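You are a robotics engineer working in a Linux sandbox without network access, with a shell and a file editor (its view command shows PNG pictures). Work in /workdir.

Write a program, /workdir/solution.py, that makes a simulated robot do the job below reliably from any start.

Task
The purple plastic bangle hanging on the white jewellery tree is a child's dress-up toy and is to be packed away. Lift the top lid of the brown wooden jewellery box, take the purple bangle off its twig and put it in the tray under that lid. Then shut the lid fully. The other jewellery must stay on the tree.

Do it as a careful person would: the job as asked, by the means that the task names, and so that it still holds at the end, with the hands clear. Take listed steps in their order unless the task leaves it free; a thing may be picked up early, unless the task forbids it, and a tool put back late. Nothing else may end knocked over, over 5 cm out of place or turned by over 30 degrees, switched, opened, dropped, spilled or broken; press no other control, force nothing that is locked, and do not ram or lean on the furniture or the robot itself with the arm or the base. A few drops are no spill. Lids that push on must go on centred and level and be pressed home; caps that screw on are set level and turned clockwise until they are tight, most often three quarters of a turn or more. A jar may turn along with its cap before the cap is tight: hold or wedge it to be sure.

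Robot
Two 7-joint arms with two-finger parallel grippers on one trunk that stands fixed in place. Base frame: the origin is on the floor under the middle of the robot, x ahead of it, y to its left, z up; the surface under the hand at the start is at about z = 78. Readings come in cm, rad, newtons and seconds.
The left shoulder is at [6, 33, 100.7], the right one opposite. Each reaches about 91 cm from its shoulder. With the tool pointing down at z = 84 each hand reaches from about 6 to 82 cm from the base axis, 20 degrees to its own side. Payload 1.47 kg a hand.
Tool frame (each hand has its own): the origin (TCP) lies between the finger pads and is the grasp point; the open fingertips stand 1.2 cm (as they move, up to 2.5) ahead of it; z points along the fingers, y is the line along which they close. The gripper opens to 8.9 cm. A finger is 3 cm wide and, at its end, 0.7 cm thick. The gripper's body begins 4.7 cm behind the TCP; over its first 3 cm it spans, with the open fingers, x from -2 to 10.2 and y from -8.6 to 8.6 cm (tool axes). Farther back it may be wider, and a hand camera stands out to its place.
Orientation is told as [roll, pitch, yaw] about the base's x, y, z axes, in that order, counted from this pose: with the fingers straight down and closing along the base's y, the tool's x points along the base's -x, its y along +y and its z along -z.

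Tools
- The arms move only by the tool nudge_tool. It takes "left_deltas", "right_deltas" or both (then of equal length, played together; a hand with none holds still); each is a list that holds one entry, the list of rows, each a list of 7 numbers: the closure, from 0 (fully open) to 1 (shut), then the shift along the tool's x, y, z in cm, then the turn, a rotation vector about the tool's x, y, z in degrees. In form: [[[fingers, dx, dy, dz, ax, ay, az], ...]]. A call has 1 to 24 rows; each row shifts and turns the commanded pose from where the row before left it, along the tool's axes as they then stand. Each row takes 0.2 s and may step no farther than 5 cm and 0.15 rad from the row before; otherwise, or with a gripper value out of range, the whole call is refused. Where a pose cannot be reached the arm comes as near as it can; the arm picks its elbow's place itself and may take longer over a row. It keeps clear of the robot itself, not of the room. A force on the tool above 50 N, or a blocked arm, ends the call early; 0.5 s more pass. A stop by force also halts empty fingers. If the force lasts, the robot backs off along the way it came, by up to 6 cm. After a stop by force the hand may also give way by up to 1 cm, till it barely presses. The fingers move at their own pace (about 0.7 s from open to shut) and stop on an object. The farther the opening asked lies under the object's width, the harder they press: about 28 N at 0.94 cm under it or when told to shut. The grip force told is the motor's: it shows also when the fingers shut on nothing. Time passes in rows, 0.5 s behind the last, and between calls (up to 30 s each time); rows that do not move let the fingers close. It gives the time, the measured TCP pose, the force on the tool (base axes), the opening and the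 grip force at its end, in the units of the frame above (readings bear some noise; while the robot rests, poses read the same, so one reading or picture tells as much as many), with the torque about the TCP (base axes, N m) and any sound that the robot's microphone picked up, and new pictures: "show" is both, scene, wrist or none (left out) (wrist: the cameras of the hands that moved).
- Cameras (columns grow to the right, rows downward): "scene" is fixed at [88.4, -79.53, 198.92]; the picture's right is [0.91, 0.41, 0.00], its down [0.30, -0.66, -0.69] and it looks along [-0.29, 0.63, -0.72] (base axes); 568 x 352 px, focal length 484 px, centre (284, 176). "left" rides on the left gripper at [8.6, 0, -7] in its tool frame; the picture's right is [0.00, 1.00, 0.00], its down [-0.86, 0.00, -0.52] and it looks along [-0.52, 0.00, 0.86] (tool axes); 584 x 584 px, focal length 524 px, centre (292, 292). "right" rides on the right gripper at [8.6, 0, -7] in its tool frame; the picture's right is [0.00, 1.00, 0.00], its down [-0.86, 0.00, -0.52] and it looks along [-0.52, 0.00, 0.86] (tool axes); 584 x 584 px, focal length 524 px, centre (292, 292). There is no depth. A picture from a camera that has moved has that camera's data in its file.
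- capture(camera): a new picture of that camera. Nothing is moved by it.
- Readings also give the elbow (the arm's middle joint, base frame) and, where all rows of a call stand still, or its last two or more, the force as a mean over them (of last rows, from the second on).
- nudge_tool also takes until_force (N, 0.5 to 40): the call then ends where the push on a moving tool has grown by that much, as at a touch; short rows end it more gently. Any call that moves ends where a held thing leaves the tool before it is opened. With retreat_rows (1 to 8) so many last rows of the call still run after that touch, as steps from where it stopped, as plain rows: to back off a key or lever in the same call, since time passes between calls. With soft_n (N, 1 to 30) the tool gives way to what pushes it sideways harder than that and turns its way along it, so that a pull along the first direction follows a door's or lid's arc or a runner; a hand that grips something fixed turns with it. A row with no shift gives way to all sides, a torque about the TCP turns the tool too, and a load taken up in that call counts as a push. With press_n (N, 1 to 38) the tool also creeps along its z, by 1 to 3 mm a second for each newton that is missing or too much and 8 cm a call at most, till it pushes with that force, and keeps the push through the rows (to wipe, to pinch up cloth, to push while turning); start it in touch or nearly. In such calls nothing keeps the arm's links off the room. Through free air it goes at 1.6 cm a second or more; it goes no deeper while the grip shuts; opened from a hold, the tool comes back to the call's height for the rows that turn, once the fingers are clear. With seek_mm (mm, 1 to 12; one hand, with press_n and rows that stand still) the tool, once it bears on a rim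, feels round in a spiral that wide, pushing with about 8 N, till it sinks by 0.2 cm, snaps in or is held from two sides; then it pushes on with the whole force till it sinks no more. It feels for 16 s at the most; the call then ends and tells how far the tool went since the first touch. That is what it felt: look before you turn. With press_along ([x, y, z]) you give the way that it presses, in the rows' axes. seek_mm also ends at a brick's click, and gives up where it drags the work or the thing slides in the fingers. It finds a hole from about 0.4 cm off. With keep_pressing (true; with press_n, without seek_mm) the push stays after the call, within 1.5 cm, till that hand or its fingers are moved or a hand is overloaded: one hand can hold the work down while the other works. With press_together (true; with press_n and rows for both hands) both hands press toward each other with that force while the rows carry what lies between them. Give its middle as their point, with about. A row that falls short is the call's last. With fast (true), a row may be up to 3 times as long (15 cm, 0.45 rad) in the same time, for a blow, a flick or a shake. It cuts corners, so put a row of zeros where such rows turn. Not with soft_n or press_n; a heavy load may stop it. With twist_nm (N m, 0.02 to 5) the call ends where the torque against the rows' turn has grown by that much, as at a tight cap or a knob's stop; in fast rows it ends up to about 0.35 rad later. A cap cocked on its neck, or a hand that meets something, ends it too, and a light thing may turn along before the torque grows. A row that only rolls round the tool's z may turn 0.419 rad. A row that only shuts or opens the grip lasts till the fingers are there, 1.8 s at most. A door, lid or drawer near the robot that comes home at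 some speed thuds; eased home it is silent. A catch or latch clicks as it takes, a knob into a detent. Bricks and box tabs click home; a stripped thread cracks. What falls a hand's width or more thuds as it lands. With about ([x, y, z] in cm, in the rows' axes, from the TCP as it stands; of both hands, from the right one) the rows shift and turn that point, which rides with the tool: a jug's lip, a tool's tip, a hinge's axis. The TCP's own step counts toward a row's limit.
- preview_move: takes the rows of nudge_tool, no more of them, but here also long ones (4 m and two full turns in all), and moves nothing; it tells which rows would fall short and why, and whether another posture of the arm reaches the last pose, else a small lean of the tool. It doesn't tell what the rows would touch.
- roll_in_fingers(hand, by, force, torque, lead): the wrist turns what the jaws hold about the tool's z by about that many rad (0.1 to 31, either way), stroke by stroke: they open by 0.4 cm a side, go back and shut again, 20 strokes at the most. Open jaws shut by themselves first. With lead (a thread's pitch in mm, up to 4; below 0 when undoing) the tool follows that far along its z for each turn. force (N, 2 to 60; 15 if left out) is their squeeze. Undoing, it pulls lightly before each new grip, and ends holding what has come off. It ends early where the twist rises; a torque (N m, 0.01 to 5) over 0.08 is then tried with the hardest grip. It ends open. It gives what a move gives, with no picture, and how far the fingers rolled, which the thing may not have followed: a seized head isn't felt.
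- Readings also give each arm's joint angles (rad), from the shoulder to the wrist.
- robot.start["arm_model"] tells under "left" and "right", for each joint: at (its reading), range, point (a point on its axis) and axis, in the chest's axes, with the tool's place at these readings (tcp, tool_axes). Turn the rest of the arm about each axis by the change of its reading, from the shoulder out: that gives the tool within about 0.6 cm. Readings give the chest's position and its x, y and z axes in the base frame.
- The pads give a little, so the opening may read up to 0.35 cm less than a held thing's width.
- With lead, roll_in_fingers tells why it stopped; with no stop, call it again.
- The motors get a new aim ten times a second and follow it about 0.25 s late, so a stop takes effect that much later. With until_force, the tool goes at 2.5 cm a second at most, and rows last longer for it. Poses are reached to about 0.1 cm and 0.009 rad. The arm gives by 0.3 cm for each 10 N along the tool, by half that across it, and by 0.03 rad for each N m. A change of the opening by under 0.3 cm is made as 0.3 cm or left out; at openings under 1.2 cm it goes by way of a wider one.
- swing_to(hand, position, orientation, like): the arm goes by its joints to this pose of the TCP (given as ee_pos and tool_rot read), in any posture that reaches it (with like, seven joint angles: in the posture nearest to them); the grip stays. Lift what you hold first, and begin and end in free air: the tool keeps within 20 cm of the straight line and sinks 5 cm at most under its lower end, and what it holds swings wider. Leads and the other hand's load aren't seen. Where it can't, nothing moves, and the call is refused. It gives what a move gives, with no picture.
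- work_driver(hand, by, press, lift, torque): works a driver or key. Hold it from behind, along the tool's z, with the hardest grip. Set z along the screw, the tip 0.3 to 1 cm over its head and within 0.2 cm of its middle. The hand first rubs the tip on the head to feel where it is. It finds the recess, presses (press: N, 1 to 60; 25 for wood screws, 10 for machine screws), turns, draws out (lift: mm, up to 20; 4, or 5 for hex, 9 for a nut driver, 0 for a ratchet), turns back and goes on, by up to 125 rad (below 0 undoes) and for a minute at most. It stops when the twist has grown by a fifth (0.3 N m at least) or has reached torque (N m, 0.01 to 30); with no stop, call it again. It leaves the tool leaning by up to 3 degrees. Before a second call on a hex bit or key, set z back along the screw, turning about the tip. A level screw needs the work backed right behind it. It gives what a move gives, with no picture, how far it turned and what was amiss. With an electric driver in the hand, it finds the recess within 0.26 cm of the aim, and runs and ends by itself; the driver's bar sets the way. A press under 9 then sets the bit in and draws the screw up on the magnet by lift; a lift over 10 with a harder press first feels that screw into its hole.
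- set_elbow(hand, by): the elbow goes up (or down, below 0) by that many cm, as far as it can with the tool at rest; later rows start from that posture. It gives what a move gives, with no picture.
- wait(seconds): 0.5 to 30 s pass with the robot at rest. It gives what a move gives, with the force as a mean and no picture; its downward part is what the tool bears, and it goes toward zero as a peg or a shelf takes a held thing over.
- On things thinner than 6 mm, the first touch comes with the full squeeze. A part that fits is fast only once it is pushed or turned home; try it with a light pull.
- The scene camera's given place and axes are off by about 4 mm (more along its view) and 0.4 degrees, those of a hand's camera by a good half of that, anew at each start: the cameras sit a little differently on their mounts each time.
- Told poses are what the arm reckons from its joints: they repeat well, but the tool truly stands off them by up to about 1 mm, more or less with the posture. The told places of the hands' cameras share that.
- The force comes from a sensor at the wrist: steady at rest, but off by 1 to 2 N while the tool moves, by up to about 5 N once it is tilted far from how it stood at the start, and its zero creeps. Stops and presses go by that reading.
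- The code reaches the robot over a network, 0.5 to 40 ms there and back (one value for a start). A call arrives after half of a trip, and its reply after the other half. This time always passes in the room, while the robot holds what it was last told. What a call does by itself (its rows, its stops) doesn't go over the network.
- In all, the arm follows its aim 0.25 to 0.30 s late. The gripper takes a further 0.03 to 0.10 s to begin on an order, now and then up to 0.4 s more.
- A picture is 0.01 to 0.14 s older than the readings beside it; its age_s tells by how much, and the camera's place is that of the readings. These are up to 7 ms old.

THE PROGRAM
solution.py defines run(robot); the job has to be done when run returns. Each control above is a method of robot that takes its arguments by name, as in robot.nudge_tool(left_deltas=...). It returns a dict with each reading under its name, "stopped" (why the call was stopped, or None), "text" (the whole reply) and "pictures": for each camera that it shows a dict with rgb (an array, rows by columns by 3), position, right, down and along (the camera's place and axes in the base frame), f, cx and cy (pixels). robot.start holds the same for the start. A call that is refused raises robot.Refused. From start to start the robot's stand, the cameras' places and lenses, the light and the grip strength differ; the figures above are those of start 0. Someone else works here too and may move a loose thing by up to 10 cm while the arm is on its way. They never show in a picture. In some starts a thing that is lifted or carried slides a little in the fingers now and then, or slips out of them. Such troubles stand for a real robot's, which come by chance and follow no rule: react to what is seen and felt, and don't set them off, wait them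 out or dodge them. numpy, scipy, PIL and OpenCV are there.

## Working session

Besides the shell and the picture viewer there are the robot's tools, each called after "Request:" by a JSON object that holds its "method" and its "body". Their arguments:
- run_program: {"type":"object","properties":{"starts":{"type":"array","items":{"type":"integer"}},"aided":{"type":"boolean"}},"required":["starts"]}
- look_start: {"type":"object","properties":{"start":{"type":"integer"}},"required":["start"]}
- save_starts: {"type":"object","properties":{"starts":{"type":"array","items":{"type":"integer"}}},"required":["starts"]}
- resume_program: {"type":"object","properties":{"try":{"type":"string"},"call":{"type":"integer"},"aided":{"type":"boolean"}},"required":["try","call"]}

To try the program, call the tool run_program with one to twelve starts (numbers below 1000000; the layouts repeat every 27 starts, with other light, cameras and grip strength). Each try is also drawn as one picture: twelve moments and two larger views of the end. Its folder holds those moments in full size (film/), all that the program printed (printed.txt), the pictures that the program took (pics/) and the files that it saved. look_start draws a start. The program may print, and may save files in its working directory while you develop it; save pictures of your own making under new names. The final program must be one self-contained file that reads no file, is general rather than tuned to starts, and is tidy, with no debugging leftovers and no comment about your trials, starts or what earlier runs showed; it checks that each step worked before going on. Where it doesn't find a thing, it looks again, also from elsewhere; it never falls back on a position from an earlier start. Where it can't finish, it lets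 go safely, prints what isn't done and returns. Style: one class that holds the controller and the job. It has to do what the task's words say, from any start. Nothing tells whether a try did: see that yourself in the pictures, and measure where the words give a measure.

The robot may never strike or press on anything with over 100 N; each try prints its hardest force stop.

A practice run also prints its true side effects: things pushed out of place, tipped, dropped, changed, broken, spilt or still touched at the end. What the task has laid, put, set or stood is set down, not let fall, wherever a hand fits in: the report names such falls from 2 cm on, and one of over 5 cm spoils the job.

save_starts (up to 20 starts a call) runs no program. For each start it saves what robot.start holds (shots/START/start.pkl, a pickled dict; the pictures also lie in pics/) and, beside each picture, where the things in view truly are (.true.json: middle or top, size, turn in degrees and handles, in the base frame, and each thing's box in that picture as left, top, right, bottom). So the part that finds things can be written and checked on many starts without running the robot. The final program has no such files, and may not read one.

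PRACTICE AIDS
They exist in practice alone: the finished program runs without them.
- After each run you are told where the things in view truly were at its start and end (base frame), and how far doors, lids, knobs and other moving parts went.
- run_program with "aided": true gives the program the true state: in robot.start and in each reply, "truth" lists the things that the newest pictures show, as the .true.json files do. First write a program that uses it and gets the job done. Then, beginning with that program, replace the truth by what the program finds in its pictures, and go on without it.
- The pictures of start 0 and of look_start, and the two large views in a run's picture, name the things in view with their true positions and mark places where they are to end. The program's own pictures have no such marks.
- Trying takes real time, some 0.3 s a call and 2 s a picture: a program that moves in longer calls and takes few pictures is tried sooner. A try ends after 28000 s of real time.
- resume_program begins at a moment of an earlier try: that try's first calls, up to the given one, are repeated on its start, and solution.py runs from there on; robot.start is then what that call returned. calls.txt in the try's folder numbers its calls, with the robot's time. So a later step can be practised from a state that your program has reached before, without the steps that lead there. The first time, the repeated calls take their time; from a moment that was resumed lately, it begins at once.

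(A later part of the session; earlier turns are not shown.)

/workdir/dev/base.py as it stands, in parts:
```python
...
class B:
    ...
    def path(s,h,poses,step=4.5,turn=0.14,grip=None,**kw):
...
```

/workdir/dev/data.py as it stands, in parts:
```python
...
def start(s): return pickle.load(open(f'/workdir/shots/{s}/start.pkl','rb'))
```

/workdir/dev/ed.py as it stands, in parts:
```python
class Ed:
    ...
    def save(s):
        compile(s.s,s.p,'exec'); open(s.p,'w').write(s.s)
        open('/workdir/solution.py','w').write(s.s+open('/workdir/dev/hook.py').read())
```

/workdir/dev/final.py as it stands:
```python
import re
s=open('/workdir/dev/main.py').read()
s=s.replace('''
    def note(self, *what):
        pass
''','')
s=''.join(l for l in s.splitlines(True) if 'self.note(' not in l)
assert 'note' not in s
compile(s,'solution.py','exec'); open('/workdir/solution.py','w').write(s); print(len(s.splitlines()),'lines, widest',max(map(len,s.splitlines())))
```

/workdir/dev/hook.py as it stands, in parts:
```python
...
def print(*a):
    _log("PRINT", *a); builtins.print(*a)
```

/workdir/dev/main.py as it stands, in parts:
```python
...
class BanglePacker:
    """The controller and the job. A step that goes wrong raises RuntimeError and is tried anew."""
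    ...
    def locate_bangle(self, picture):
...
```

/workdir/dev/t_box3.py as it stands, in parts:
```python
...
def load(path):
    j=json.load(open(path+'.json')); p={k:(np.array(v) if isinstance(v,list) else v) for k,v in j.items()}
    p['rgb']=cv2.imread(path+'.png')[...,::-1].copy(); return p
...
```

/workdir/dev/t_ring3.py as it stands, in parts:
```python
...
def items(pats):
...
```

Request:
{"method": "run_program", "body": {"starts": [6,1,2], "aided": true}}

```text
start 6: the program ran to its end; ended at 153 s after 77 calls; force stops 0; side effects: none; picture: runs/019_start6/film.png
truly, at the start (base frame, cm): jewellery box lid middle [44.0, -9.0, 90.9], turned to -0.0 degrees (shut 0.0, open 98.0); purple bangle middle [82.4, 16.7, 109.0], turned -113.0 degrees; top tray of the jewellery box top [44.0, -9.0, 87.4], turned -90.0 degrees
truly, at the end (base frame, cm): jewellery box lid middle [43.8, -9.1, 90.9], turned to -0.0 degrees (shut 0.0, open 98.0); purple bangle middle [43.0, -8.9, 88.0], turned -86.0 degrees; top tray of the jewellery box top [43.9, -9.1, 87.4], turned -90.0 degrees; upper drawer of the jewellery box middle [41.9, -9.1, 84.1], slid to 0.0 (shut 0.0, open 10.0); jewellery box middle [43.9, -9.1, 84.2], turned -90.0 degrees; lower drawer of the jewellery box middle [41.9, -9.1, 79.9], slid to 0.0 (shut 0.0, open 10.0); twig offcut middle [56.5, 29.4, 78.2], turned -82.0 degrees; pencil middle [60.0, 15.0, 78.4], turned -82.0 degrees; twig offcut middle [60.9, 38.6, 78.2], turned -60.0 degrees; twig offcut middle [65.8, 32.4, 78.4], turned -140.0 degrees
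truly, parts that move: jewellery box lid turns from 0 (shut) to 98 (open) degrees: -0 at the start, -0 to 98 on the way, -0 at the end; upper drawer of the jewellery box slides from 0 (shut) to 100 (open) mm: 0 at the start, 0 to 0 on the way, 0 at the end; lower drawer of the jewellery box slides from 0 (shut) to 100 (open) mm: 0 at the start, 0 to 0 on the way, 0 at the end
Trying to put the bangle in the tray: INJECTED drop
Done: the bangle lies in the tray and the lid is shut.

start 1: the program ran to its end; ended at 121 s after 59 calls; force stops 0; side effects: none; picture: runs/019_start1/film.png
truly, at the start (base frame, cm): jewellery box lid middle [49.0, -14.0, 90.9], turned to -0.0 degrees (shut 0.0, open 98.0); purple bangle middle [87.4, 11.7, 109.0], turned -113.0 degrees; top tray of the jewellery box top [49.0, -14.0, 87.4], turned -90.0 degrees
truly, at the end (base frame, cm): jewellery box lid middle [48.8, -13.4, 90.9], turned to -0.0 degrees (shut 0.0, open 98.0); purple bangle middle [48.1, -13.3, 88.0], turned 90.0 degrees; top tray of the jewellery box top [48.8, -13.4, 87.4], turned -90.0 degrees; upper drawer of the jewellery box middle [46.9, -13.4, 84.1], slid to 0.0 (shut 0.0, open 10.0); jewellery box middle [48.8, -13.4, 84.2], turned -90.0 degrees; lower drawer of the jewellery box middle [46.9, -13.4, 79.9], slid to 0.0 (shut 0.0, open 10.0); twig offcut middle [61.5, 24.4, 78.2], turned -82.0 degrees; twig offcut middle [65.9, 33.6, 78.2], turned -60.0 degrees; pencil middle [65.0, 10.0, 78.4], turned -82.0 degrees; twig offcut middle [70.8, 27.4, 78.4], turned -140.0 degrees
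truly, parts that move: jewellery box lid turns from 0 (shut) to 98 (open) degrees: -0 at the start, -0 to 98 on the way, -0 at the end; upper drawer of the jewellery box slides from 0 (shut) to 100 (open) mm: 0 at the start, 0 to 0 on the way, 0 at the end; lower drawer of the jewellery box slides from 0 (shut) to 100 (open) mm: 0 at the start, 0 to 0 on the way, 0 at the end
Done: the bangle lies in the tray and the lid is shut.

start 2: the program ran to its end; ended at 116 s after 59 calls; force stops 0; side effects: none; picture: runs/019_start2/film.png
truly, at the start (base frame, cm): jewellery box lid middle [44.0, -14.0, 90.9], turned to -0.0 degrees (shut 0.0, open 98.0); purple bangle middle [82.4, 11.7, 109.0], turned -113.0 degrees; top tray of the jewellery box top [44.0, -14.0, 87.4], turned -90.0 degrees; upper drawer of the jewellery box middle [42.0, -14.0, 84.1], slid to 0.0 (shut 0.0, open 10.0); jewellery box middle [44.0, -14.0, 84.2], turned -90.0 degrees
truly, at the end (base frame, cm): jewellery box lid middle [43.8, -14.0, 90.9], turned to -0.0 degrees (shut 0.0, open 98.0); purple bangle middle [42.9, -14.1, 88.0], turned 90.0 degrees; top tray of the jewellery box top [43.9, -14.0, 87.4], turned -90.0 degrees; upper drawer of the jewellery box middle [41.9, -14.0, 84.1], slid to 0.0 (shut 0.0, open 10.0); jewellery box middle [43.9, -14.0, 84.2], turned -90.0 degrees; lower drawer of the jewellery box middle [41.9, -14.0, 79.9], slid to 0.0 (shut 0.0, open 10.0); twig offcut middle [56.5, 24.4, 78.2], turned -82.0 degrees; twig offcut middle [60.9, 33.6, 78.2], turned -60.0 degrees; twig offcut middle [65.8, 27.4, 78.4], turned -140.0 degrees; pencil middle [60.0, 10.0, 78.4], turned -82.0 degrees
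truly, parts that move: jewellery box lid turns from 0 (shut) to 98 (open) degrees: -0 at the start, -0 to 98 on the way, -0 at the end; upper drawer of the jewellery box slides from 0 (shut) to 100 (open) mm: 0 at the start, 0 to 0 on the way, 0 at the end; lower drawer of the jewellery box slides from 0 (shut) to 100 (open) mm: 0 at the start, 0 to 0 on the way, 0 at the end
Done: the bangle lies in the tray and the lid is shut.
```

View /workdir/runs/019_start6/film.png

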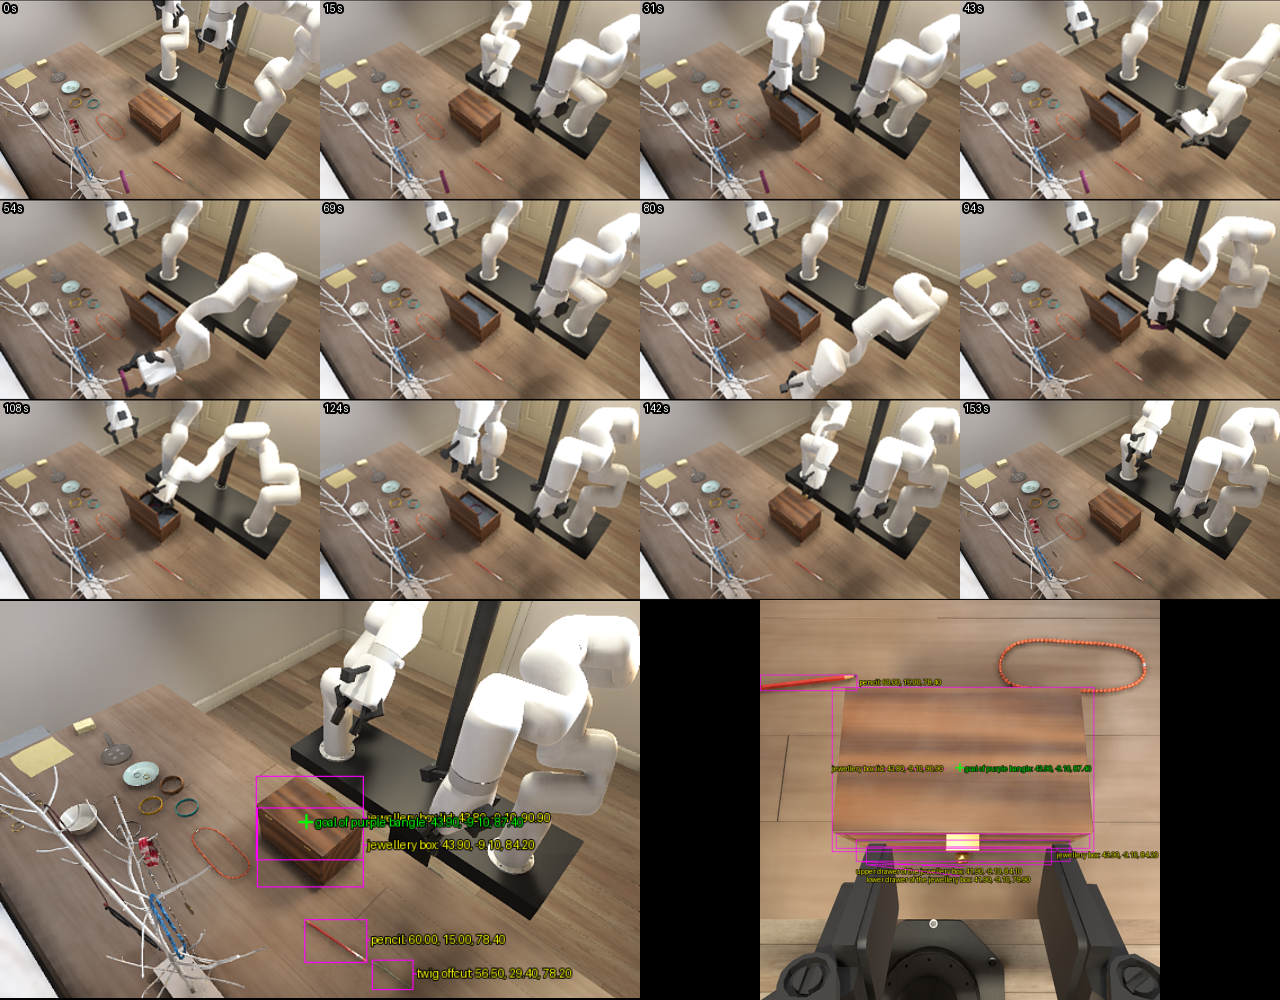

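```bash
cd /workdir && python3 dev/final.py && (python3 -m pyflakes solution.py 2>&1 | head; grep -n "open(\|note\|print(\|truth\|import " solution.py | head -30); cp solution.py dev/final_v1.py; md5sum solution.py
```

```text
894 lines, widest 118
python3.13: No module named pyflakes
10:import itertools
12:import cv2
13:import numpy as np
14:from scipy.optimize import least_squares
15:from scipy.spatial.transform import Rotation
163:                print("Not done: " + "; ".join(name for name, _ in steps[index:]) + ".")
165:        print("Done: the bangle lies in the tray and the lid is shut.")
173:                print(f"Trying to {name}: {trouble}")
179:        if not self.lid_stands_open():
184:        if not self.lid_stands_open():
224:    def lid_stands_open(self):
312:            if not self.lid_stands_open():
323:        if self.lid_stands_open():
0daa991c429b4a18f50b2eba60a90530  solution.py
```

Request:
{"method": "run_program", "body": {"starts": [40,41,42,43,44,45,46,47,48,49,50,51]}}

```text
start 40: the program ran to its end; ended at 118 s after 59 calls; force stops 0; side effects: none; picture: runs/020_start40/film.png
truly, at the start (base frame, cm): jewellery box lid middle [49.0, -14.0, 90.9], turned to -0.0 degrees (shut 0.0, open 98.0); purple bangle middle [87.4, 11.7, 109.0], turned -113.0 degrees; top tray of the jewellery box top [49.0, -14.0, 87.4], turned -90.0 degrees
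truly, at the end (base frame, cm): jewellery box lid middle [48.9, -13.9, 90.9], turned to -0.0 degrees (shut 0.0, open 98.0); purple bangle middle [48.3, -13.8, 88.0], turned 90.0 degrees; top tray of the jewellery box top [49.0, -13.9, 87.4], turned -90.0 degrees; upper drawer of the jewellery box middle [47.0, -13.9, 84.1], slid to 0.0 (shut 0.0, open 10.0); jewellery box middle [49.0, -13.9, 84.2], turned -90.0 degrees; lower drawer of the jewellery box middle [47.0, -13.9, 79.9], slid to 0.0 (shut 0.0, open 10.0); twig offcut middle [61.5, 24.4, 78.2], turned -82.0 degrees; twig offcut middle [65.9, 33.6, 78.2], turned -60.0 degrees; pencil middle [65.0, 10.0, 78.4], turned -82.0 degrees; twig offcut middle [70.8, 27.4, 78.4], turned -140.0 degrees
truly, parts that move: jewellery box lid turns from 0 (shut) to 98 (open) degrees: -0 at the start, -0 to 98 on the way, -0 at the end; upper drawer of the jewellery box slides from 0 (shut) to 100 (open) mm: 0 at the start, 0 to 0 on the way, 0 at the end; lower drawer of the jewellery box slides from 0 (shut) to 100 (open) mm: 0 at the start, 0 to 0 on the way, 0 at the end
Done: the bangle lies in the tray and the lid is shut.

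start 41: the program ran to its end; ended at 121 s after 59 calls; force stops 0; side effects: none; picture: runs/020_start41/film.png
truly, at the start (base frame, cm): jewellery box lid middle [44.0, -14.0, 90.9], turned to -0.0 degrees (shut 0.0, open 98.0); purple bangle middle [82.4, 11.7, 109.0], turned -113.0 degrees; top tray of the jewellery box top [44.0, -14.0, 87.4], turned -90.0 degrees
truly, at the end (base frame, cm): jewellery box lid middle [43.9, -13.9, 90.9], turned to -0.0 degrees (shut 0.0, open 98.0); purple bangle middle [43.3, -13.8, 88.0], turned 89.0 degrees; top tray of the jewellery box top [43.9, -13.9, 87.4], turned -90.0 degrees; upper drawer of the jewellery box middle [41.9, -13.9, 84.1], slid to 0.0 (shut 0.0, open 10.0); jewellery box middle [43.9, -13.9, 84.2], turned -90.0 degrees; lower drawer of the jewellery box middle [41.9, -13.9, 79.9], slid to 0.0 (shut 0.0, open 10.0); twig offcut middle [56.5, 24.4, 78.2], turned -82.0 degrees; twig offcut middle [60.9, 33.6, 78.2], turned -60.0 degrees; twig offcut middle [65.8, 27.4, 78.4], turned -140.0 degrees; pencil middle [60.0, 10.0, 78.4], turned -82.0 degrees
truly, parts that move: jewellery box lid turns from 0 (shut) to 98 (open) degrees: -0 at the start, -0 to 98 on the way, -0 at the end; upper drawer of the jewellery box slides from 0 (shut) to 100 (open) mm: 0 at the start, 0 to 0 on the way, 0 at the end; lower drawer of the jewellery box slides from 0 (shut) to 100 (open) mm: 0 at the start, 0 to 0 on the way, 0 at the end
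Done: the bangle lies in the tray and the lid is shut.

start 42: the program ran to its end; ended at 116 s after 59 calls; force stops 0; side effects: none; picture: runs/020_start42/film.png
truly, at the start (base frame, cm): jewellery box lid middle [44.0, -9.0, 90.9], turned to -0.0 degrees (shut 0.0, open 98.0); purple bangle middle [82.4, 16.7, 109.0], turned -113.0 degrees; top tray of the jewellery box top [44.0, -9.0, 87.4], turned -90.0 degrees; upper drawer of the jewellery box middle [42.0, -9.0, 84.1], slid to 0.0 (shut 0.0, open 10.0); jewellery box middle [44.0, -9.0, 84.2], turned -90.0 degrees; lower drawer of the jewellery box middle [42.0, -9.0, 79.9], slid to 0.0 (shut 0.0, open 10.0)
truly, at the end (base frame, cm): jewellery box lid middle [43.9, -8.8, 90.9], turned to -0.0 degrees (shut 0.0, open 98.0); purple bangle middle [43.2, -8.7, 88.0], turned 90.0 degrees; top tray of the jewellery box top [44.0, -8.8, 87.4], turned -90.0 degrees; upper drawer of the jewellery box middle [42.0, -8.8, 84.1], slid to 0.0 (shut 0.0, open 10.0); jewellery box middle [44.0, -8.8, 84.2], turned -90.0 degrees; lower drawer of the jewellery box middle [42.0, -8.8, 79.9], slid to 0.0 (shut 0.0, open 10.0); twig offcut middle [56.5, 29.4, 78.2], turned -82.0 degrees; pencil middle [60.0, 15.0, 78.4], turned -82.0 degrees; twig offcut middle [60.9, 38.6, 78.2], turned -60.0 degrees; twig offcut middle [65.8, 32.4, 78.4], turned -140.0 degrees
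truly, parts that move: jewellery box lid turns from 0 (shut) to 98 (open) degrees: -0 at the start, -0 to 98 on the way, -0 at the end; upper drawer of the jewellery box slides from 0 (shut) to 100 (open) mm: 0 at the start, 0 to 0 on the way, 0 at the end; lower drawer of the jewellery box slides from 0 (shut) to 100 (open) mm: 0 at the start, 0 to 0 on the way, 0 at the end
Done: the bangle lies in the tray and the lid is shut.

start 43: the program ran to its end; ended at 120 s after 59 calls; force stops 0; side effects: none; picture: runs/020_start43/film.png
truly, at the start (base frame, cm): jewellery box lid middle [49.0, -14.0, 90.9], turned to -0.0 degrees (shut 0.0, open 98.0); purple bangle middle [87.4, 11.7, 109.0], turned -113.0 degrees; top tray of the jewellery box top [49.0, -14.0, 87.4], turned -90.0 degrees
truly, at the end (base frame, cm): jewellery box lid middle [48.8, -13.8, 90.9], turned to -0.0 degrees (shut 0.0, open 98.0); purple bangle middle [47.8, -13.6, 88.0], turned 89.0 degrees; top tray of the jewellery box top [48.8, -13.8, 87.4], turned -91.0 degrees; upper drawer of the jewellery box middle [46.9, -13.7, 84.1], slid to 0.0 (shut 0.0, open 10.0); jewellery box middle [48.8, -13.8, 84.2], turned -91.0 degrees; lower drawer of the jewellery box middle [46.9, -13.7, 79.9], slid to 0.0 (shut 0.0, open 10.0); twig offcut middle [61.5, 24.4, 78.2], turned -82.0 degrees; twig offcut middle [65.9, 33.6, 78.2], turned -60.0 degrees; pencil middle [65.0, 10.0, 78.4], turned -82.0 degrees; twig offcut middle [70.8, 27.4, 78.4], turned -140.0 degrees
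truly, parts that move: jewellery box lid turns from 0 (shut) to 98 (open) degrees: -0 at the start, -0 to 98 on the way, -0 at the end; upper drawer of the jewellery box slides from 0 (shut) to 100 (open) mm: 0 at the start, 0 to 0 on the way, 0 at the end; lower drawer of the jewellery box slides from 0 (shut) to 100 (open) mm: 0 at the start, 0 to 0 on the way, 0 at the end
Done: the bangle lies in the tray and the lid is shut.

start 44: the program ran to its end; ended at 118 s after 59 calls; force stops 0; side effects: none; picture: runs/020_start44/film.png
truly, at the start (base frame, cm): jewellery box lid middle [44.0, -14.0, 90.9], turned to -0.0 degrees (shut 0.0, open 98.0); purple bangle middle [82.4, 11.7, 109.0], turned -113.0 degrees; top tray of the jewellery box top [44.0, -14.0, 87.4], turned -90.0 degrees
truly, at the end (base frame, cm): jewellery box lid middle [43.9, -13.7, 90.9], turned to -0.0 degrees (shut 0.0, open 98.0); purple bangle middle [43.2, -13.6, 88.0], turned 89.0 degrees; top tray of the jewellery box top [43.9, -13.7, 87.4], turned -90.0 degrees; upper drawer of the jewellery box middle [41.9, -13.7, 84.1], slid to 0.0 (shut 0.0, open 10.0); jewellery box middle [43.9, -13.7, 84.2], turned -90.0 degrees; lower drawer of the jewellery box middle [41.9, -13.7, 79.9], slid to 0.0 (shut 0.0, open 10.0); twig offcut middle [56.5, 24.4, 78.2], turned -82.0 degrees; twig offcut middle [60.9, 33.6, 78.2], turned -60.0 degrees; twig offcut middle [65.8, 27.4, 78.4], turned -140.0 degrees; pencil middle [60.0, 10.0, 78.4], turned -82.0 degrees
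truly, parts that move: jewellery box lid turns from 0 (shut) to 98 (open) degrees: -0 at the start, -0 to 98 on the way, -0 at the end; upper drawer of the jewellery box slides from 0 (shut) to 100 (open) mm: 0 at the start, 0 to 0 on the way, 0 at the end; lower drawer of the jewellery box slides from 0 (shut) to 100 (open) mm: 0 at the start, 0 to 0 on the way, 0 at the end
Done: the bangle lies in the tray and the lid is shut.

start 45: the program ran to its end; ended at 117 s after 59 calls; force stops 0; side effects: none; picture: runs/020_start45/film.png
truly, at the start (base frame, cm): jewellery box lid middle [44.0, -9.0, 90.9], turned to -0.0 degrees (shut 0.0, open 98.0); purple bangle middle [82.4, 16.7, 109.0], turned -113.0 degrees; top tray of the jewellery box top [44.0, -9.0, 87.4], turned -90.0 degrees
truly, at the end (base frame, cm): jewellery box lid middle [43.9, -9.2, 90.9], turned to -0.0 degrees (shut 0.0, open 98.0); purple bangle middle [42.9, -9.1, 88.0], turned 91.0 degrees; top tray of the jewellery box top [43.9, -9.2, 87.4], turned -89.0 degrees; upper drawer of the jewellery box middle [42.0, -9.2, 84.1], slid to 0.0 (shut 0.0, open 10.0); jewellery box middle [43.9, -9.2, 84.2], turned -89.0 degrees; lower drawer of the jewellery box middle [42.0, -9.2, 79.9], slid to 0.0 (shut 0.0, open 10.0); twig offcut middle [56.5, 29.4, 78.2], turned -82.0 degrees; pencil middle [60.0, 15.0, 78.4], turned -82.0 degrees; twig offcut middle [60.9, 38.6, 78.2], turned -60.0 degrees; twig offcut middle [65.8, 32.4, 78.4], turned -140.0 degrees
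truly, parts that move: jewellery box lid turns from 0 (shut) to 98 (open) degrees: -0 at the start, -0 to 98 on the way, -0 at the end; upper drawer of the jewellery box slides from 0 (shut) to 100 (open) mm: 0 at the start, 0 to 0 on the way, 0 at the end; lower drawer of the jewellery box slides from 0 (shut) to 100 (open) mm: 0 at the start, 0 to 0 on the way, 0 at the end
Done: the bangle lies in the tray and the lid is shut.

start 46: the program ran to its end; ended at 124 s after 63 calls; force stops 0; side effects: none; picture: runs/020_start46/film.png
truly, at the start (base frame, cm): jewellery box lid middle [49.0, -14.0, 90.9], turned to -0.0 degrees (shut 0.0, open 98.0); purple bangle middle [87.4, 11.7, 109.0], turned -113.0 degrees; top tray of the jewellery box top [49.0, -14.0, 87.4], turned -90.0 degrees; upper drawer of the jewellery box middle [47.0, -14.0, 84.1], slid to 0.0 (shut 0.0, open 10.0); jewellery box middle [49.0, -14.0, 84.2], turned -90.0 degrees
truly, at the end (base frame, cm): jewellery box lid middle [48.8, -14.2, 90.9], turned to -0.0 degrees (shut 0.0, open 98.0); purple bangle middle [47.9, -14.3, 88.0], turned 90.0 degrees; top tray of the jewellery box top [48.9, -14.2, 87.4], turned -90.0 degrees; upper drawer of the jewellery box middle [46.9, -14.2, 84.1], slid to 0.0 (shut 0.0, open 10.0); jewellery box middle [48.9, -14.2, 84.2], turned -90.0 degrees; lower drawer of the jewellery box middle [46.9, -14.2, 79.9], slid to 0.0 (shut 0.0, open 10.0); twig offcut middle [61.5, 24.4, 78.2], turned -82.0 degrees; twig offcut middle [65.9, 33.6, 78.2], turned -60.0 degrees; pencil middle [65.0, 10.0, 78.4], turned -82.0 degrees; twig offcut middle [70.8, 27.4, 78.4], turned -140.0 degrees
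truly, parts that move: jewellery box lid turns from 0 (shut) to 98 (open) degrees: -0 at the start, -0 to 98 on the way, -0 at the end; upper drawer of the jewellery box slides from 0 (shut) to 100 (open) mm: 0 at the start, 0 to 0 on the way, 0 at the end; lower drawer of the jewellery box slides from 0 (shut) to 100 (open) mm: 0 at the start, 0 to 0 on the way, 0 at the end
Done: the bangle lies in the tray and the lid is shut.

start 47: the program ran to its end; ended at 123 s after 63 calls; force stops 0; side effects: none; picture: runs/020_start47/film.png
truly, at the start (base frame, cm): jewellery box lid middle [44.0, -14.0, 90.9], turned to -0.0 degrees (shut 0.0, open 98.0); purple bangle middle [82.4, 11.7, 109.0], turned -113.0 degrees; top tray of the jewellery box top [44.0, -14.0, 87.4], turned -90.0 degrees
truly, at the end (base frame, cm): jewellery box lid middle [43.9, -13.8, 90.9], turned to -0.0 degrees (shut 0.0, open 98.0); purple bangle middle [43.3, -13.8, 88.0], turned 90.0 degrees; top tray of the jewellery box top [44.0, -13.8, 87.4], turned -91.0 degrees; upper drawer of the jewellery box middle [42.0, -13.8, 84.1], slid to 0.0 (shut 0.0, open 10.0); jewellery box middle [44.0, -13.8, 84.2], turned -91.0 degrees; lower drawer of the jewellery box middle [42.0, -13.8, 79.9], slid to 0.0 (shut 0.0, open 10.0); twig offcut middle [56.5, 24.4, 78.2], turned -82.0 degrees; twig offcut middle [60.9, 33.6, 78.2], turned -60.0 degrees; twig offcut middle [65.8, 27.4, 78.4], turned -140.0 degrees; pencil middle [60.0, 10.0, 78.4], turned -82.0 degrees
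truly, parts that move: jewellery box lid turns from 0 (shut) to 98 (open) degrees: -0 at the start, -0 to 98 on the way, -0 at the end; upper drawer of the jewellery box slides from 0 (shut) to 100 (open) mm: 0 at the start, 0 to 0 on the way, 0 at the end; lower drawer of the jewellery box slides from 0 (shut) to 100 (open) mm: 0 at the start, 0 to 0 on the way, 0 at the end
Done: the bangle lies in the tray and the lid is shut.

start 48: the program ran to its end; ended at 120 s after 59 calls; force stops 0; side effects: none; picture: runs/020_start48/film.png
truly, at the start (base frame, cm): jewellery box lid middle [44.0, -14.0, 90.9], turned to -0.0 degrees (shut 0.0, open 98.0); purple bangle middle [82.4, 11.7, 109.0], turned -113.0 degrees; top tray of the jewellery box top [44.0, -14.0, 87.4], turned -90.0 degrees; upper drawer of the jewellery box middle [42.0, -14.0, 84.1], slid to 0.0 (shut 0.0, open 10.0); jewellery box middle [44.0, -14.0, 84.2], turned -90.0 degrees; lower drawer of the jewellery box middle [42.0, -14.0, 79.9], slid to 0.0 (shut 0.0, open 10.0)
truly, at the end (base frame, cm): jewellery box lid middle [43.9, -13.9, 90.9], turned to -0.0 degrees (shut 0.0, open 98.0); purple bangle middle [43.0, -13.9, 88.0], turned 90.0 degrees; top tray of the jewellery box top [43.9, -13.9, 87.4], turned -90.0 degrees; upper drawer of the jewellery box middle [42.0, -13.9, 84.1], slid to 0.0 (shut 0.0, open 10.0); jewellery box middle [43.9, -13.9, 84.2], turned -90.0 degrees; lower drawer of the jewellery box middle [42.0, -13.9, 79.9], slid to 0.0 (shut 0.0, open 10.0); twig offcut middle [56.5, 24.4, 78.2], turned -82.0 degrees; twig offcut middle [60.9, 33.6, 78.2], turned -60.0 degrees; twig offcut middle [65.8, 27.4, 78.4], turned -140.0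 degrees; pencil middle [60.0, 10.0, 78.4], turned -82.0 degrees
truly, parts that move: jewellery box lid turns from 0 (shut) to 98 (open) degrees: -0 at the start, -0 to 98 on the way, -0 at the end; upper drawer of the jewellery box slides from 0 (shut) to 100 (open) mm: 0 at the start, 0 to 0 on the way, 0 at the end; lower drawer of the jewellery box slides from 0 (shut) to 100 (open) mm: 0 at the start, 0 to 0 on the way, 0 at the end
Done: the bangle lies in the tray and the lid is shut.

start 49: the program ran to its end; ended at 118 s after 59 calls; force stops 0; side effects: none; picture: runs/020_start49/film.png
truly, at the start (base frame, cm): jewellery box lid middle [44.0, -14.0, 90.9], turned to -0.0 degrees (shut 0.0, open 98.0); purple bangle middle [82.4, 11.7, 109.0], turned -113.0 degrees; top tray of the jewellery box top [44.0, -14.0, 87.4], turned -90.0 degrees; upper drawer of the jewellery box middle [42.0, -14.0, 84.1], slid to 0.0 (shut 0.0, open 10.0); jewellery box middle [44.0, -14.0, 84.2], turned -90.0 degrees
truly, at the end (base frame, cm): jewellery box lid middle [43.6, -14.1, 90.9], turned to -0.0 degrees (shut 0.0, open 98.0); purple bangle middle [42.7, -14.1, 88.0], turned 90.0 degrees; top tray of the jewellery box top [43.7, -14.1, 87.4], turned -90.0 degrees; upper drawer of the jewellery box middle [41.7, -14.1, 84.1], slid to 0.0 (shut 0.0, open 10.0); jewellery box middle [43.7, -14.1, 84.2], turned -90.0 degrees; lower drawer of the jewellery box middle [41.7, -14.1, 79.9], slid to 0.0 (shut 0.0, open 10.0); twig offcut middle [56.5, 24.4, 78.2], turned -82.0 degrees; twig offcut middle [60.9, 33.6, 78.2], turned -60.0 degrees; twig offcut middle [65.8, 27.4, 78.4], turned -140.0 degrees; pencil middle [60.0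, 10.0, 78.4], turned -82.0 degrees
truly, parts that move: jewellery box lid turns from 0 (shut) to 98 (open) degrees: -0 at the start, -0 to 98 on the way, -0 at the end; upper drawer of the jewellery box slides from 0 (shut) to 100 (open) mm: 0 at the start, 0 to 0 on the way, 0 at the end; lower drawer of the jewellery box slides from 0 (shut) to 100 (open) mm: 0 at the start, 0 to 0 on the way, 0 at the end
Done: the bangle lies in the tray and the lid is shut.

start 50: the program ran to its end; ended at 117 s after 59 calls; force stops 0; side effects: none; picture: runs/020_start50/film.png
truly, at the start (base frame, cm): jewellery box lid middle [44.0, -14.0, 90.9], turned to -0.0 degrees (shut 0.0, open 98.0); purple bangle middle [82.4, 11.7, 109.0], turned -113.0 degrees; top tray of the jewellery box top [44.0, -14.0, 87.4], turned -90.0 degrees; upper drawer of the jewellery box middle [42.0, -14.0, 84.1], slid to 0.0 (shut 0.0, open 10.0); jewellery box middle [44.0, -14.0, 84.2], turned -90.0 degrees
truly, at the end (base frame, cm): jewellery box lid middle [43.9, -14.3, 90.9], turned to -0.0 degrees (shut 0.0, open 98.0); purple bangle middle [42.9, -14.2, 88.0], turned 90.0 degrees; top tray of the jewellery box top [44.0, -14.3, 87.4], turned -90.0 degrees; upper drawer of the jewellery box middle [42.0, -14.3, 84.1], slid to 0.0 (shut 0.0, open 10.0); jewellery box middle [44.0, -14.3, 84.2], turned -90.0 degrees; lower drawer of the jewellery box middle [42.0, -14.3, 79.9], slid to 0.0 (shut 0.0, open 10.0); twig offcut middle [56.5, 24.4, 78.2], turned -82.0 degrees; twig offcut middle [60.9, 33.6, 78.2], turned -60.0 degrees; twig offcut middle [65.8, 27.4, 78.4], turned -140.0 degrees; pencil middle [60.0, 10.0, 78.4], turned -82.0 degrees
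truly, parts that move: jewellery box lid turns from 0 (shut) to 98 (open) degrees: -0 at the start, -0 to 98 on the way, -0 at the end; upper drawer of the jewellery box slides from 0 (shut) to 100 (open) mm: 0 at the start, 0 to 0 on the way, 0 at the end; lower drawer of the jewellery box slides from 0 (shut) to 100 (open) mm: 0 at the start, 0 to 0 on the way, 0 at the end
Done: the bangle lies in the tray and the lid is shut.

start 51: the program ran to its end; ended at 117 s after 59 calls; force stops 0; side effects: none; picture: runs/020_start51/film.png
truly, at the start (base frame, cm): jewellery box lid middle [44.0, -14.0, 90.9], turned to -0.0 degrees (shut 0.0, open 98.0); purple bangle middle [82.4, 11.7, 109.0], turned -113.0 degrees; top tray of the jewellery box top [44.0, -14.0, 87.4], turned -90.0 degrees; upper drawer of the jewellery box middle [42.0, -14.0, 84.1], slid to 0.0 (shut 0.0, open 10.0); jewellery box middle [44.0, -14.0, 84.2], turned -90.0 degrees; lower drawer of the jewellery box middle [42.0, -14.0, 79.9], slid to 0.0 (shut 0.0, open 10.0)
truly, at the end (base frame, cm): jewellery box lid middle [43.7, -13.7, 90.9], turned to -0.0 degrees (shut 0.0, open 98.0); purple bangle middle [43.0, -13.6, 88.0], turned 90.0 degrees; top tray of the jewellery box top [43.8, -13.7, 87.4], turned -90.0 degrees; upper drawer of the jewellery box middle [41.8, -13.7, 84.1], slid to 0.0 (shut 0.0, open 10.0); jewellery box middle [43.8, -13.7, 84.2], turned -90.0 degrees; lower drawer of the jewellery box middle [41.8, -13.7, 79.9], slid to 0.0 (shut 0.0, open 10.0); twig offcut middle [56.5, 24.4, 78.2], turned -82.0 degrees; twig offcut middle [60.9, 33.6, 78.2], turned -60.0 degrees; twig offcut middle [65.8, 27.4, 78.4], turned -140.0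 degrees; pencil middle [60.0, 10.0, 78.4], turned -82.0 degrees
truly, parts that move: jewellery box lid turns from 0 (shut) to 98 (open) degrees: -0 at the start, -0 to 98 on the way, -0 at the end; upper drawer of the jewellery box slides from 0 (shut) to 100 (open) mm: 0 at the start, 0 to 0 on the way, 0 at the end; lower drawer of the jewellery box slides from 0 (shut) to 100 (open) mm: 0 at the start, 0 to 0 on the way, 0 at the end
Done: the bangle lies in the tray and the lid is shut.
```

View /workdir/runs/020_start46/film.png

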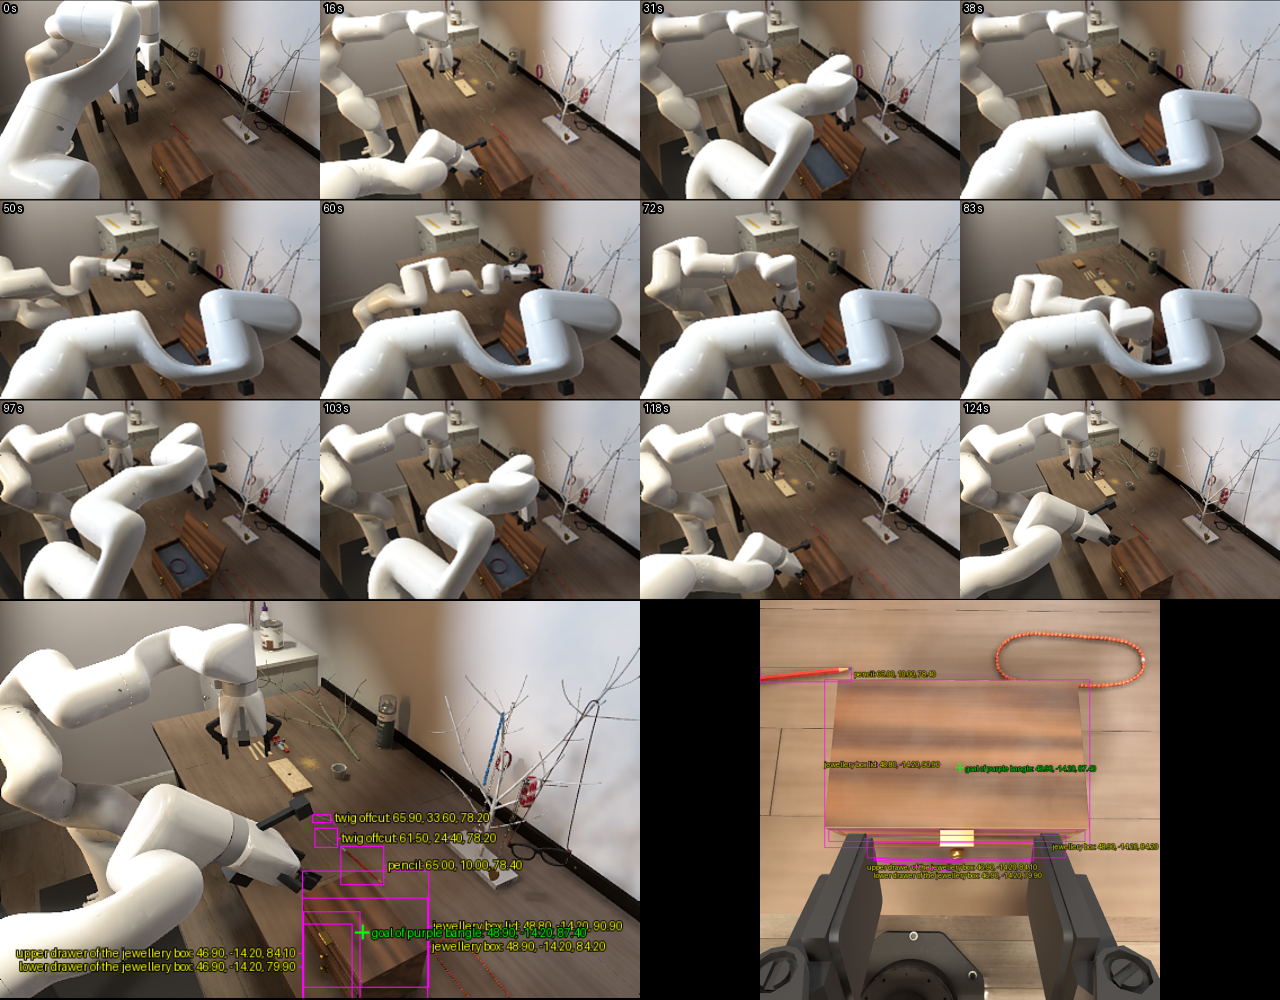

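```bash
cd /workdir/runs && ls 020_start46 020_start46/pics 020_start46/film | head -60; cut -c1-110 020_start46/calls.txt | head -70
```

```text
020_start46:
calls.txt
film
film.png
pics
printed.txt
solution.py

020_start46/film:
00_0s.png
01_16s.png
02_31s.png
03_38s.png
04_50s.png
05_60s.png
06_72s.png
07_83s.png
08_97s.png
09_103s.png
10_118s.png
11_124s.png

020_start46/pics:
000_left.json
000_left.png
000_right.json
000_right.png
000_scene.json
000_scene.png
005_right.json
005_right.png
007_right.json
007_right.png
021_right.json
021_right.png
025_left.json
025_left.png
027_left.json
027_left.png
029_left.json
029_left.png
033_left.json
033_left.png
036_left.json
036_left.png
046_right.json
046_right.png
047_left.json
047_left.png
060_right.json
060_right.png
061_right.json
061_right.png
063_right.json
063_right.png
066_right.json
066_right.png
080_right.json
080_right.png
1 4.0 s nudge_tool
2 9.3 s nudge_tool
3 10.5 s nudge_tool
4 10.5 s capture
5 12.8 s nudge_tool
6 12.8 s capture
7 15.6 s nudge_tool
8 17.6 s nudge_tool
9 18.7 s nudge_tool
10 22.9 s nudge_tool
11 27.2 s nudge_tool
12 31.4 s nudge_tool
13 33.0 s nudge_tool
14 34.3 s nudge_tool
15 38.1 s nudge_tool
16 38.1 s capture
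17 39.6 s nudge_tool
18 44.0 s nudge_tool
19 44.0 s capture
20 46.0 s nudge_tool
21 46.0 s capture
22 48.4 s nudge_tool
23 48.4 s capture
24 50.0 s nudge_tool
25 53.2 s nudge_tool
26 53.2 s capture
27 55.2 s nudge_tool
28 55.2 s capture
29 58.9 s nudge_tool
30 60.2 s nudge_tool
31 64.3 s nudge_tool
32 65.8 s nudge_tool
33 71.7 s nudge_tool
34 72.4 s nudge_tool
35 72.5 s capture
36 73.2 s capture
37 75.9 s nudge_tool
38 76.9 s nudge_tool
39 79.2 s nudge_tool
40 81.5 s nudge_tool
41 82.6 s nudge_tool
42 83.9 s nudge_tool
43 85.2 s nudge_tool
44 88.5 s nudge_tool
45 89.2 s nudge_tool
46 89.2 s capture
47 90.0 s capture
48 90.8 s nudge_tool
49 90.9 s capture
50 96.9 s nudge_tool
51 96.9 s capture
52 99.4 s nudge_tool
53 101.4 s nudge_tool
54 102.7 s nudge_tool
55 106.9 s nudge_tool
56 111.1 s nudge_tool
57 115.3 s nudge_tool
58 118.1 s nudge_tool
59 119.3 s nudge_tool
60 120.6 s nudge_tool
61 122.0 s nudge_tool
62 122.0 s capture
63 124.3 s nudge_tool
```

```bash
cd /workdir && cat > /tmp/chk.py <<'E'
import sys,json,glob,numpy as np
from PIL import Image
sys.path.insert(0,'/workdir'); import solution as S
class R:
    pass
import pickle
st=pickle.load(open('/workdir/shots/1/start.pkl','rb'))
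r=R(); r.start=st
P=S.BanglePacker(r)
for run in sys.argv[1:]:
    print(run)
    ims=[]
    for f in sorted(glob.glob(f'/workdir/runs/{run}/pics/*_left.png'))[1:]:
        j=json.load(open(f[:-4]+'.json'))
        p={k:(np.array(v) if isinstance(v,list) else v) for k,v in j.items()}
        p['rgb']=np.array(Image.open(f).convert('RGB'))
        try: s=P.locate_bangle(p)
        except KeyError as e: print(j.keys()); raise
        print(f[-12:], np.round(p['position'],1), None if s is None else (np.round(s[0],2),np.round(s[1],2)))
        ims.append(p['rgb'][::2,::2])
    Image.fromarray(np.hstack(ims)).save(f'/tmp/{run}.png')
E
python3 /tmp/chk.py 020_start46 020_start47 020_start43
```

```text
020_start46
025_left.png [ 43.1  30.5 120.2] None
027_left.png [ 41.   32.3 120.2] None
029_left.png [ 42.8  25.  124.3] (array([ 87.48,  12.26, 108.99]), array([ 0.92, -0.4 , -0.  ]))
033_left.png [ 66.8  21.1 117.3] (array([ 87.02,  12.23, 109.16]), array([ 0.92, -0.38,  0.04]))
036_left.png [ 73.7  17.7 117.8] (array([ 87.06,  12.16, 109.11]), array([ 0.92, -0.4 ,  0.03]))
047_left.png [ 40.4   5.2 105.7] (array([47.01, 10.67, 98.45]), array([-0.01, -0.02, -1.  ]))
020_start47
025_left.png [ 43.1  30.5 120.3] None
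027_left.png [ 40.9  32.1 120.2] None
029_left.png [ 42.8  25.1 124.4] (array([ 82.07,  11.9 , 108.75]), array([ 0.92, -0.39, -0.  ]))
033_left.png [ 61.5  20.5 117.3] (array([ 81.89,  11.86, 108.95]), array([ 0.92, -0.39,  0.02]))
035_left.png [ 68.6  17.5 117.2] (array([ 81.85,  11.8 , 109.01]), array([ 0.92, -0.39,  0.02]))
046_left.png [ 35.6   5.6 106.1] (array([42.05, 11.11, 98.47]), array([-0.02, -0.02, -1.  ]))
020_start43
025_left.png [ 43.1  30.4 120.2] (array([ 87.28,  11.74, 109.21]), array([ 0.92, -0.38,  0.02]))
028_left.png [ 66.3  20.4 117.7] (array([ 87.25,  11.72, 109.11]), array([ 0.92, -0.39,  0.04]))
030_left.png [ 73.8  17.6 117.5] (array([ 87.25,  11.66, 109.12]), array([ 0.92, -0.4 ,  0.04]))
041_left.png [ 40.7   5.6 106. ] (array([46.96, 11.01, 98.26]), array([-0.02, -0.02, -1.  ]))
```

```bash
cd /workdir && python3 -c "
from PIL import Image; import numpy as np
a=[np.hstack([np.array(Image.open(f'runs/020_start{s}/pics/{n}_left.png').convert('RGB')) for n in ('025','027','029')]) for s in (46,47)]
Image.fromarray(np.vstack(a)).save('/tmp/v.png')"
```

```text
(no output)
```

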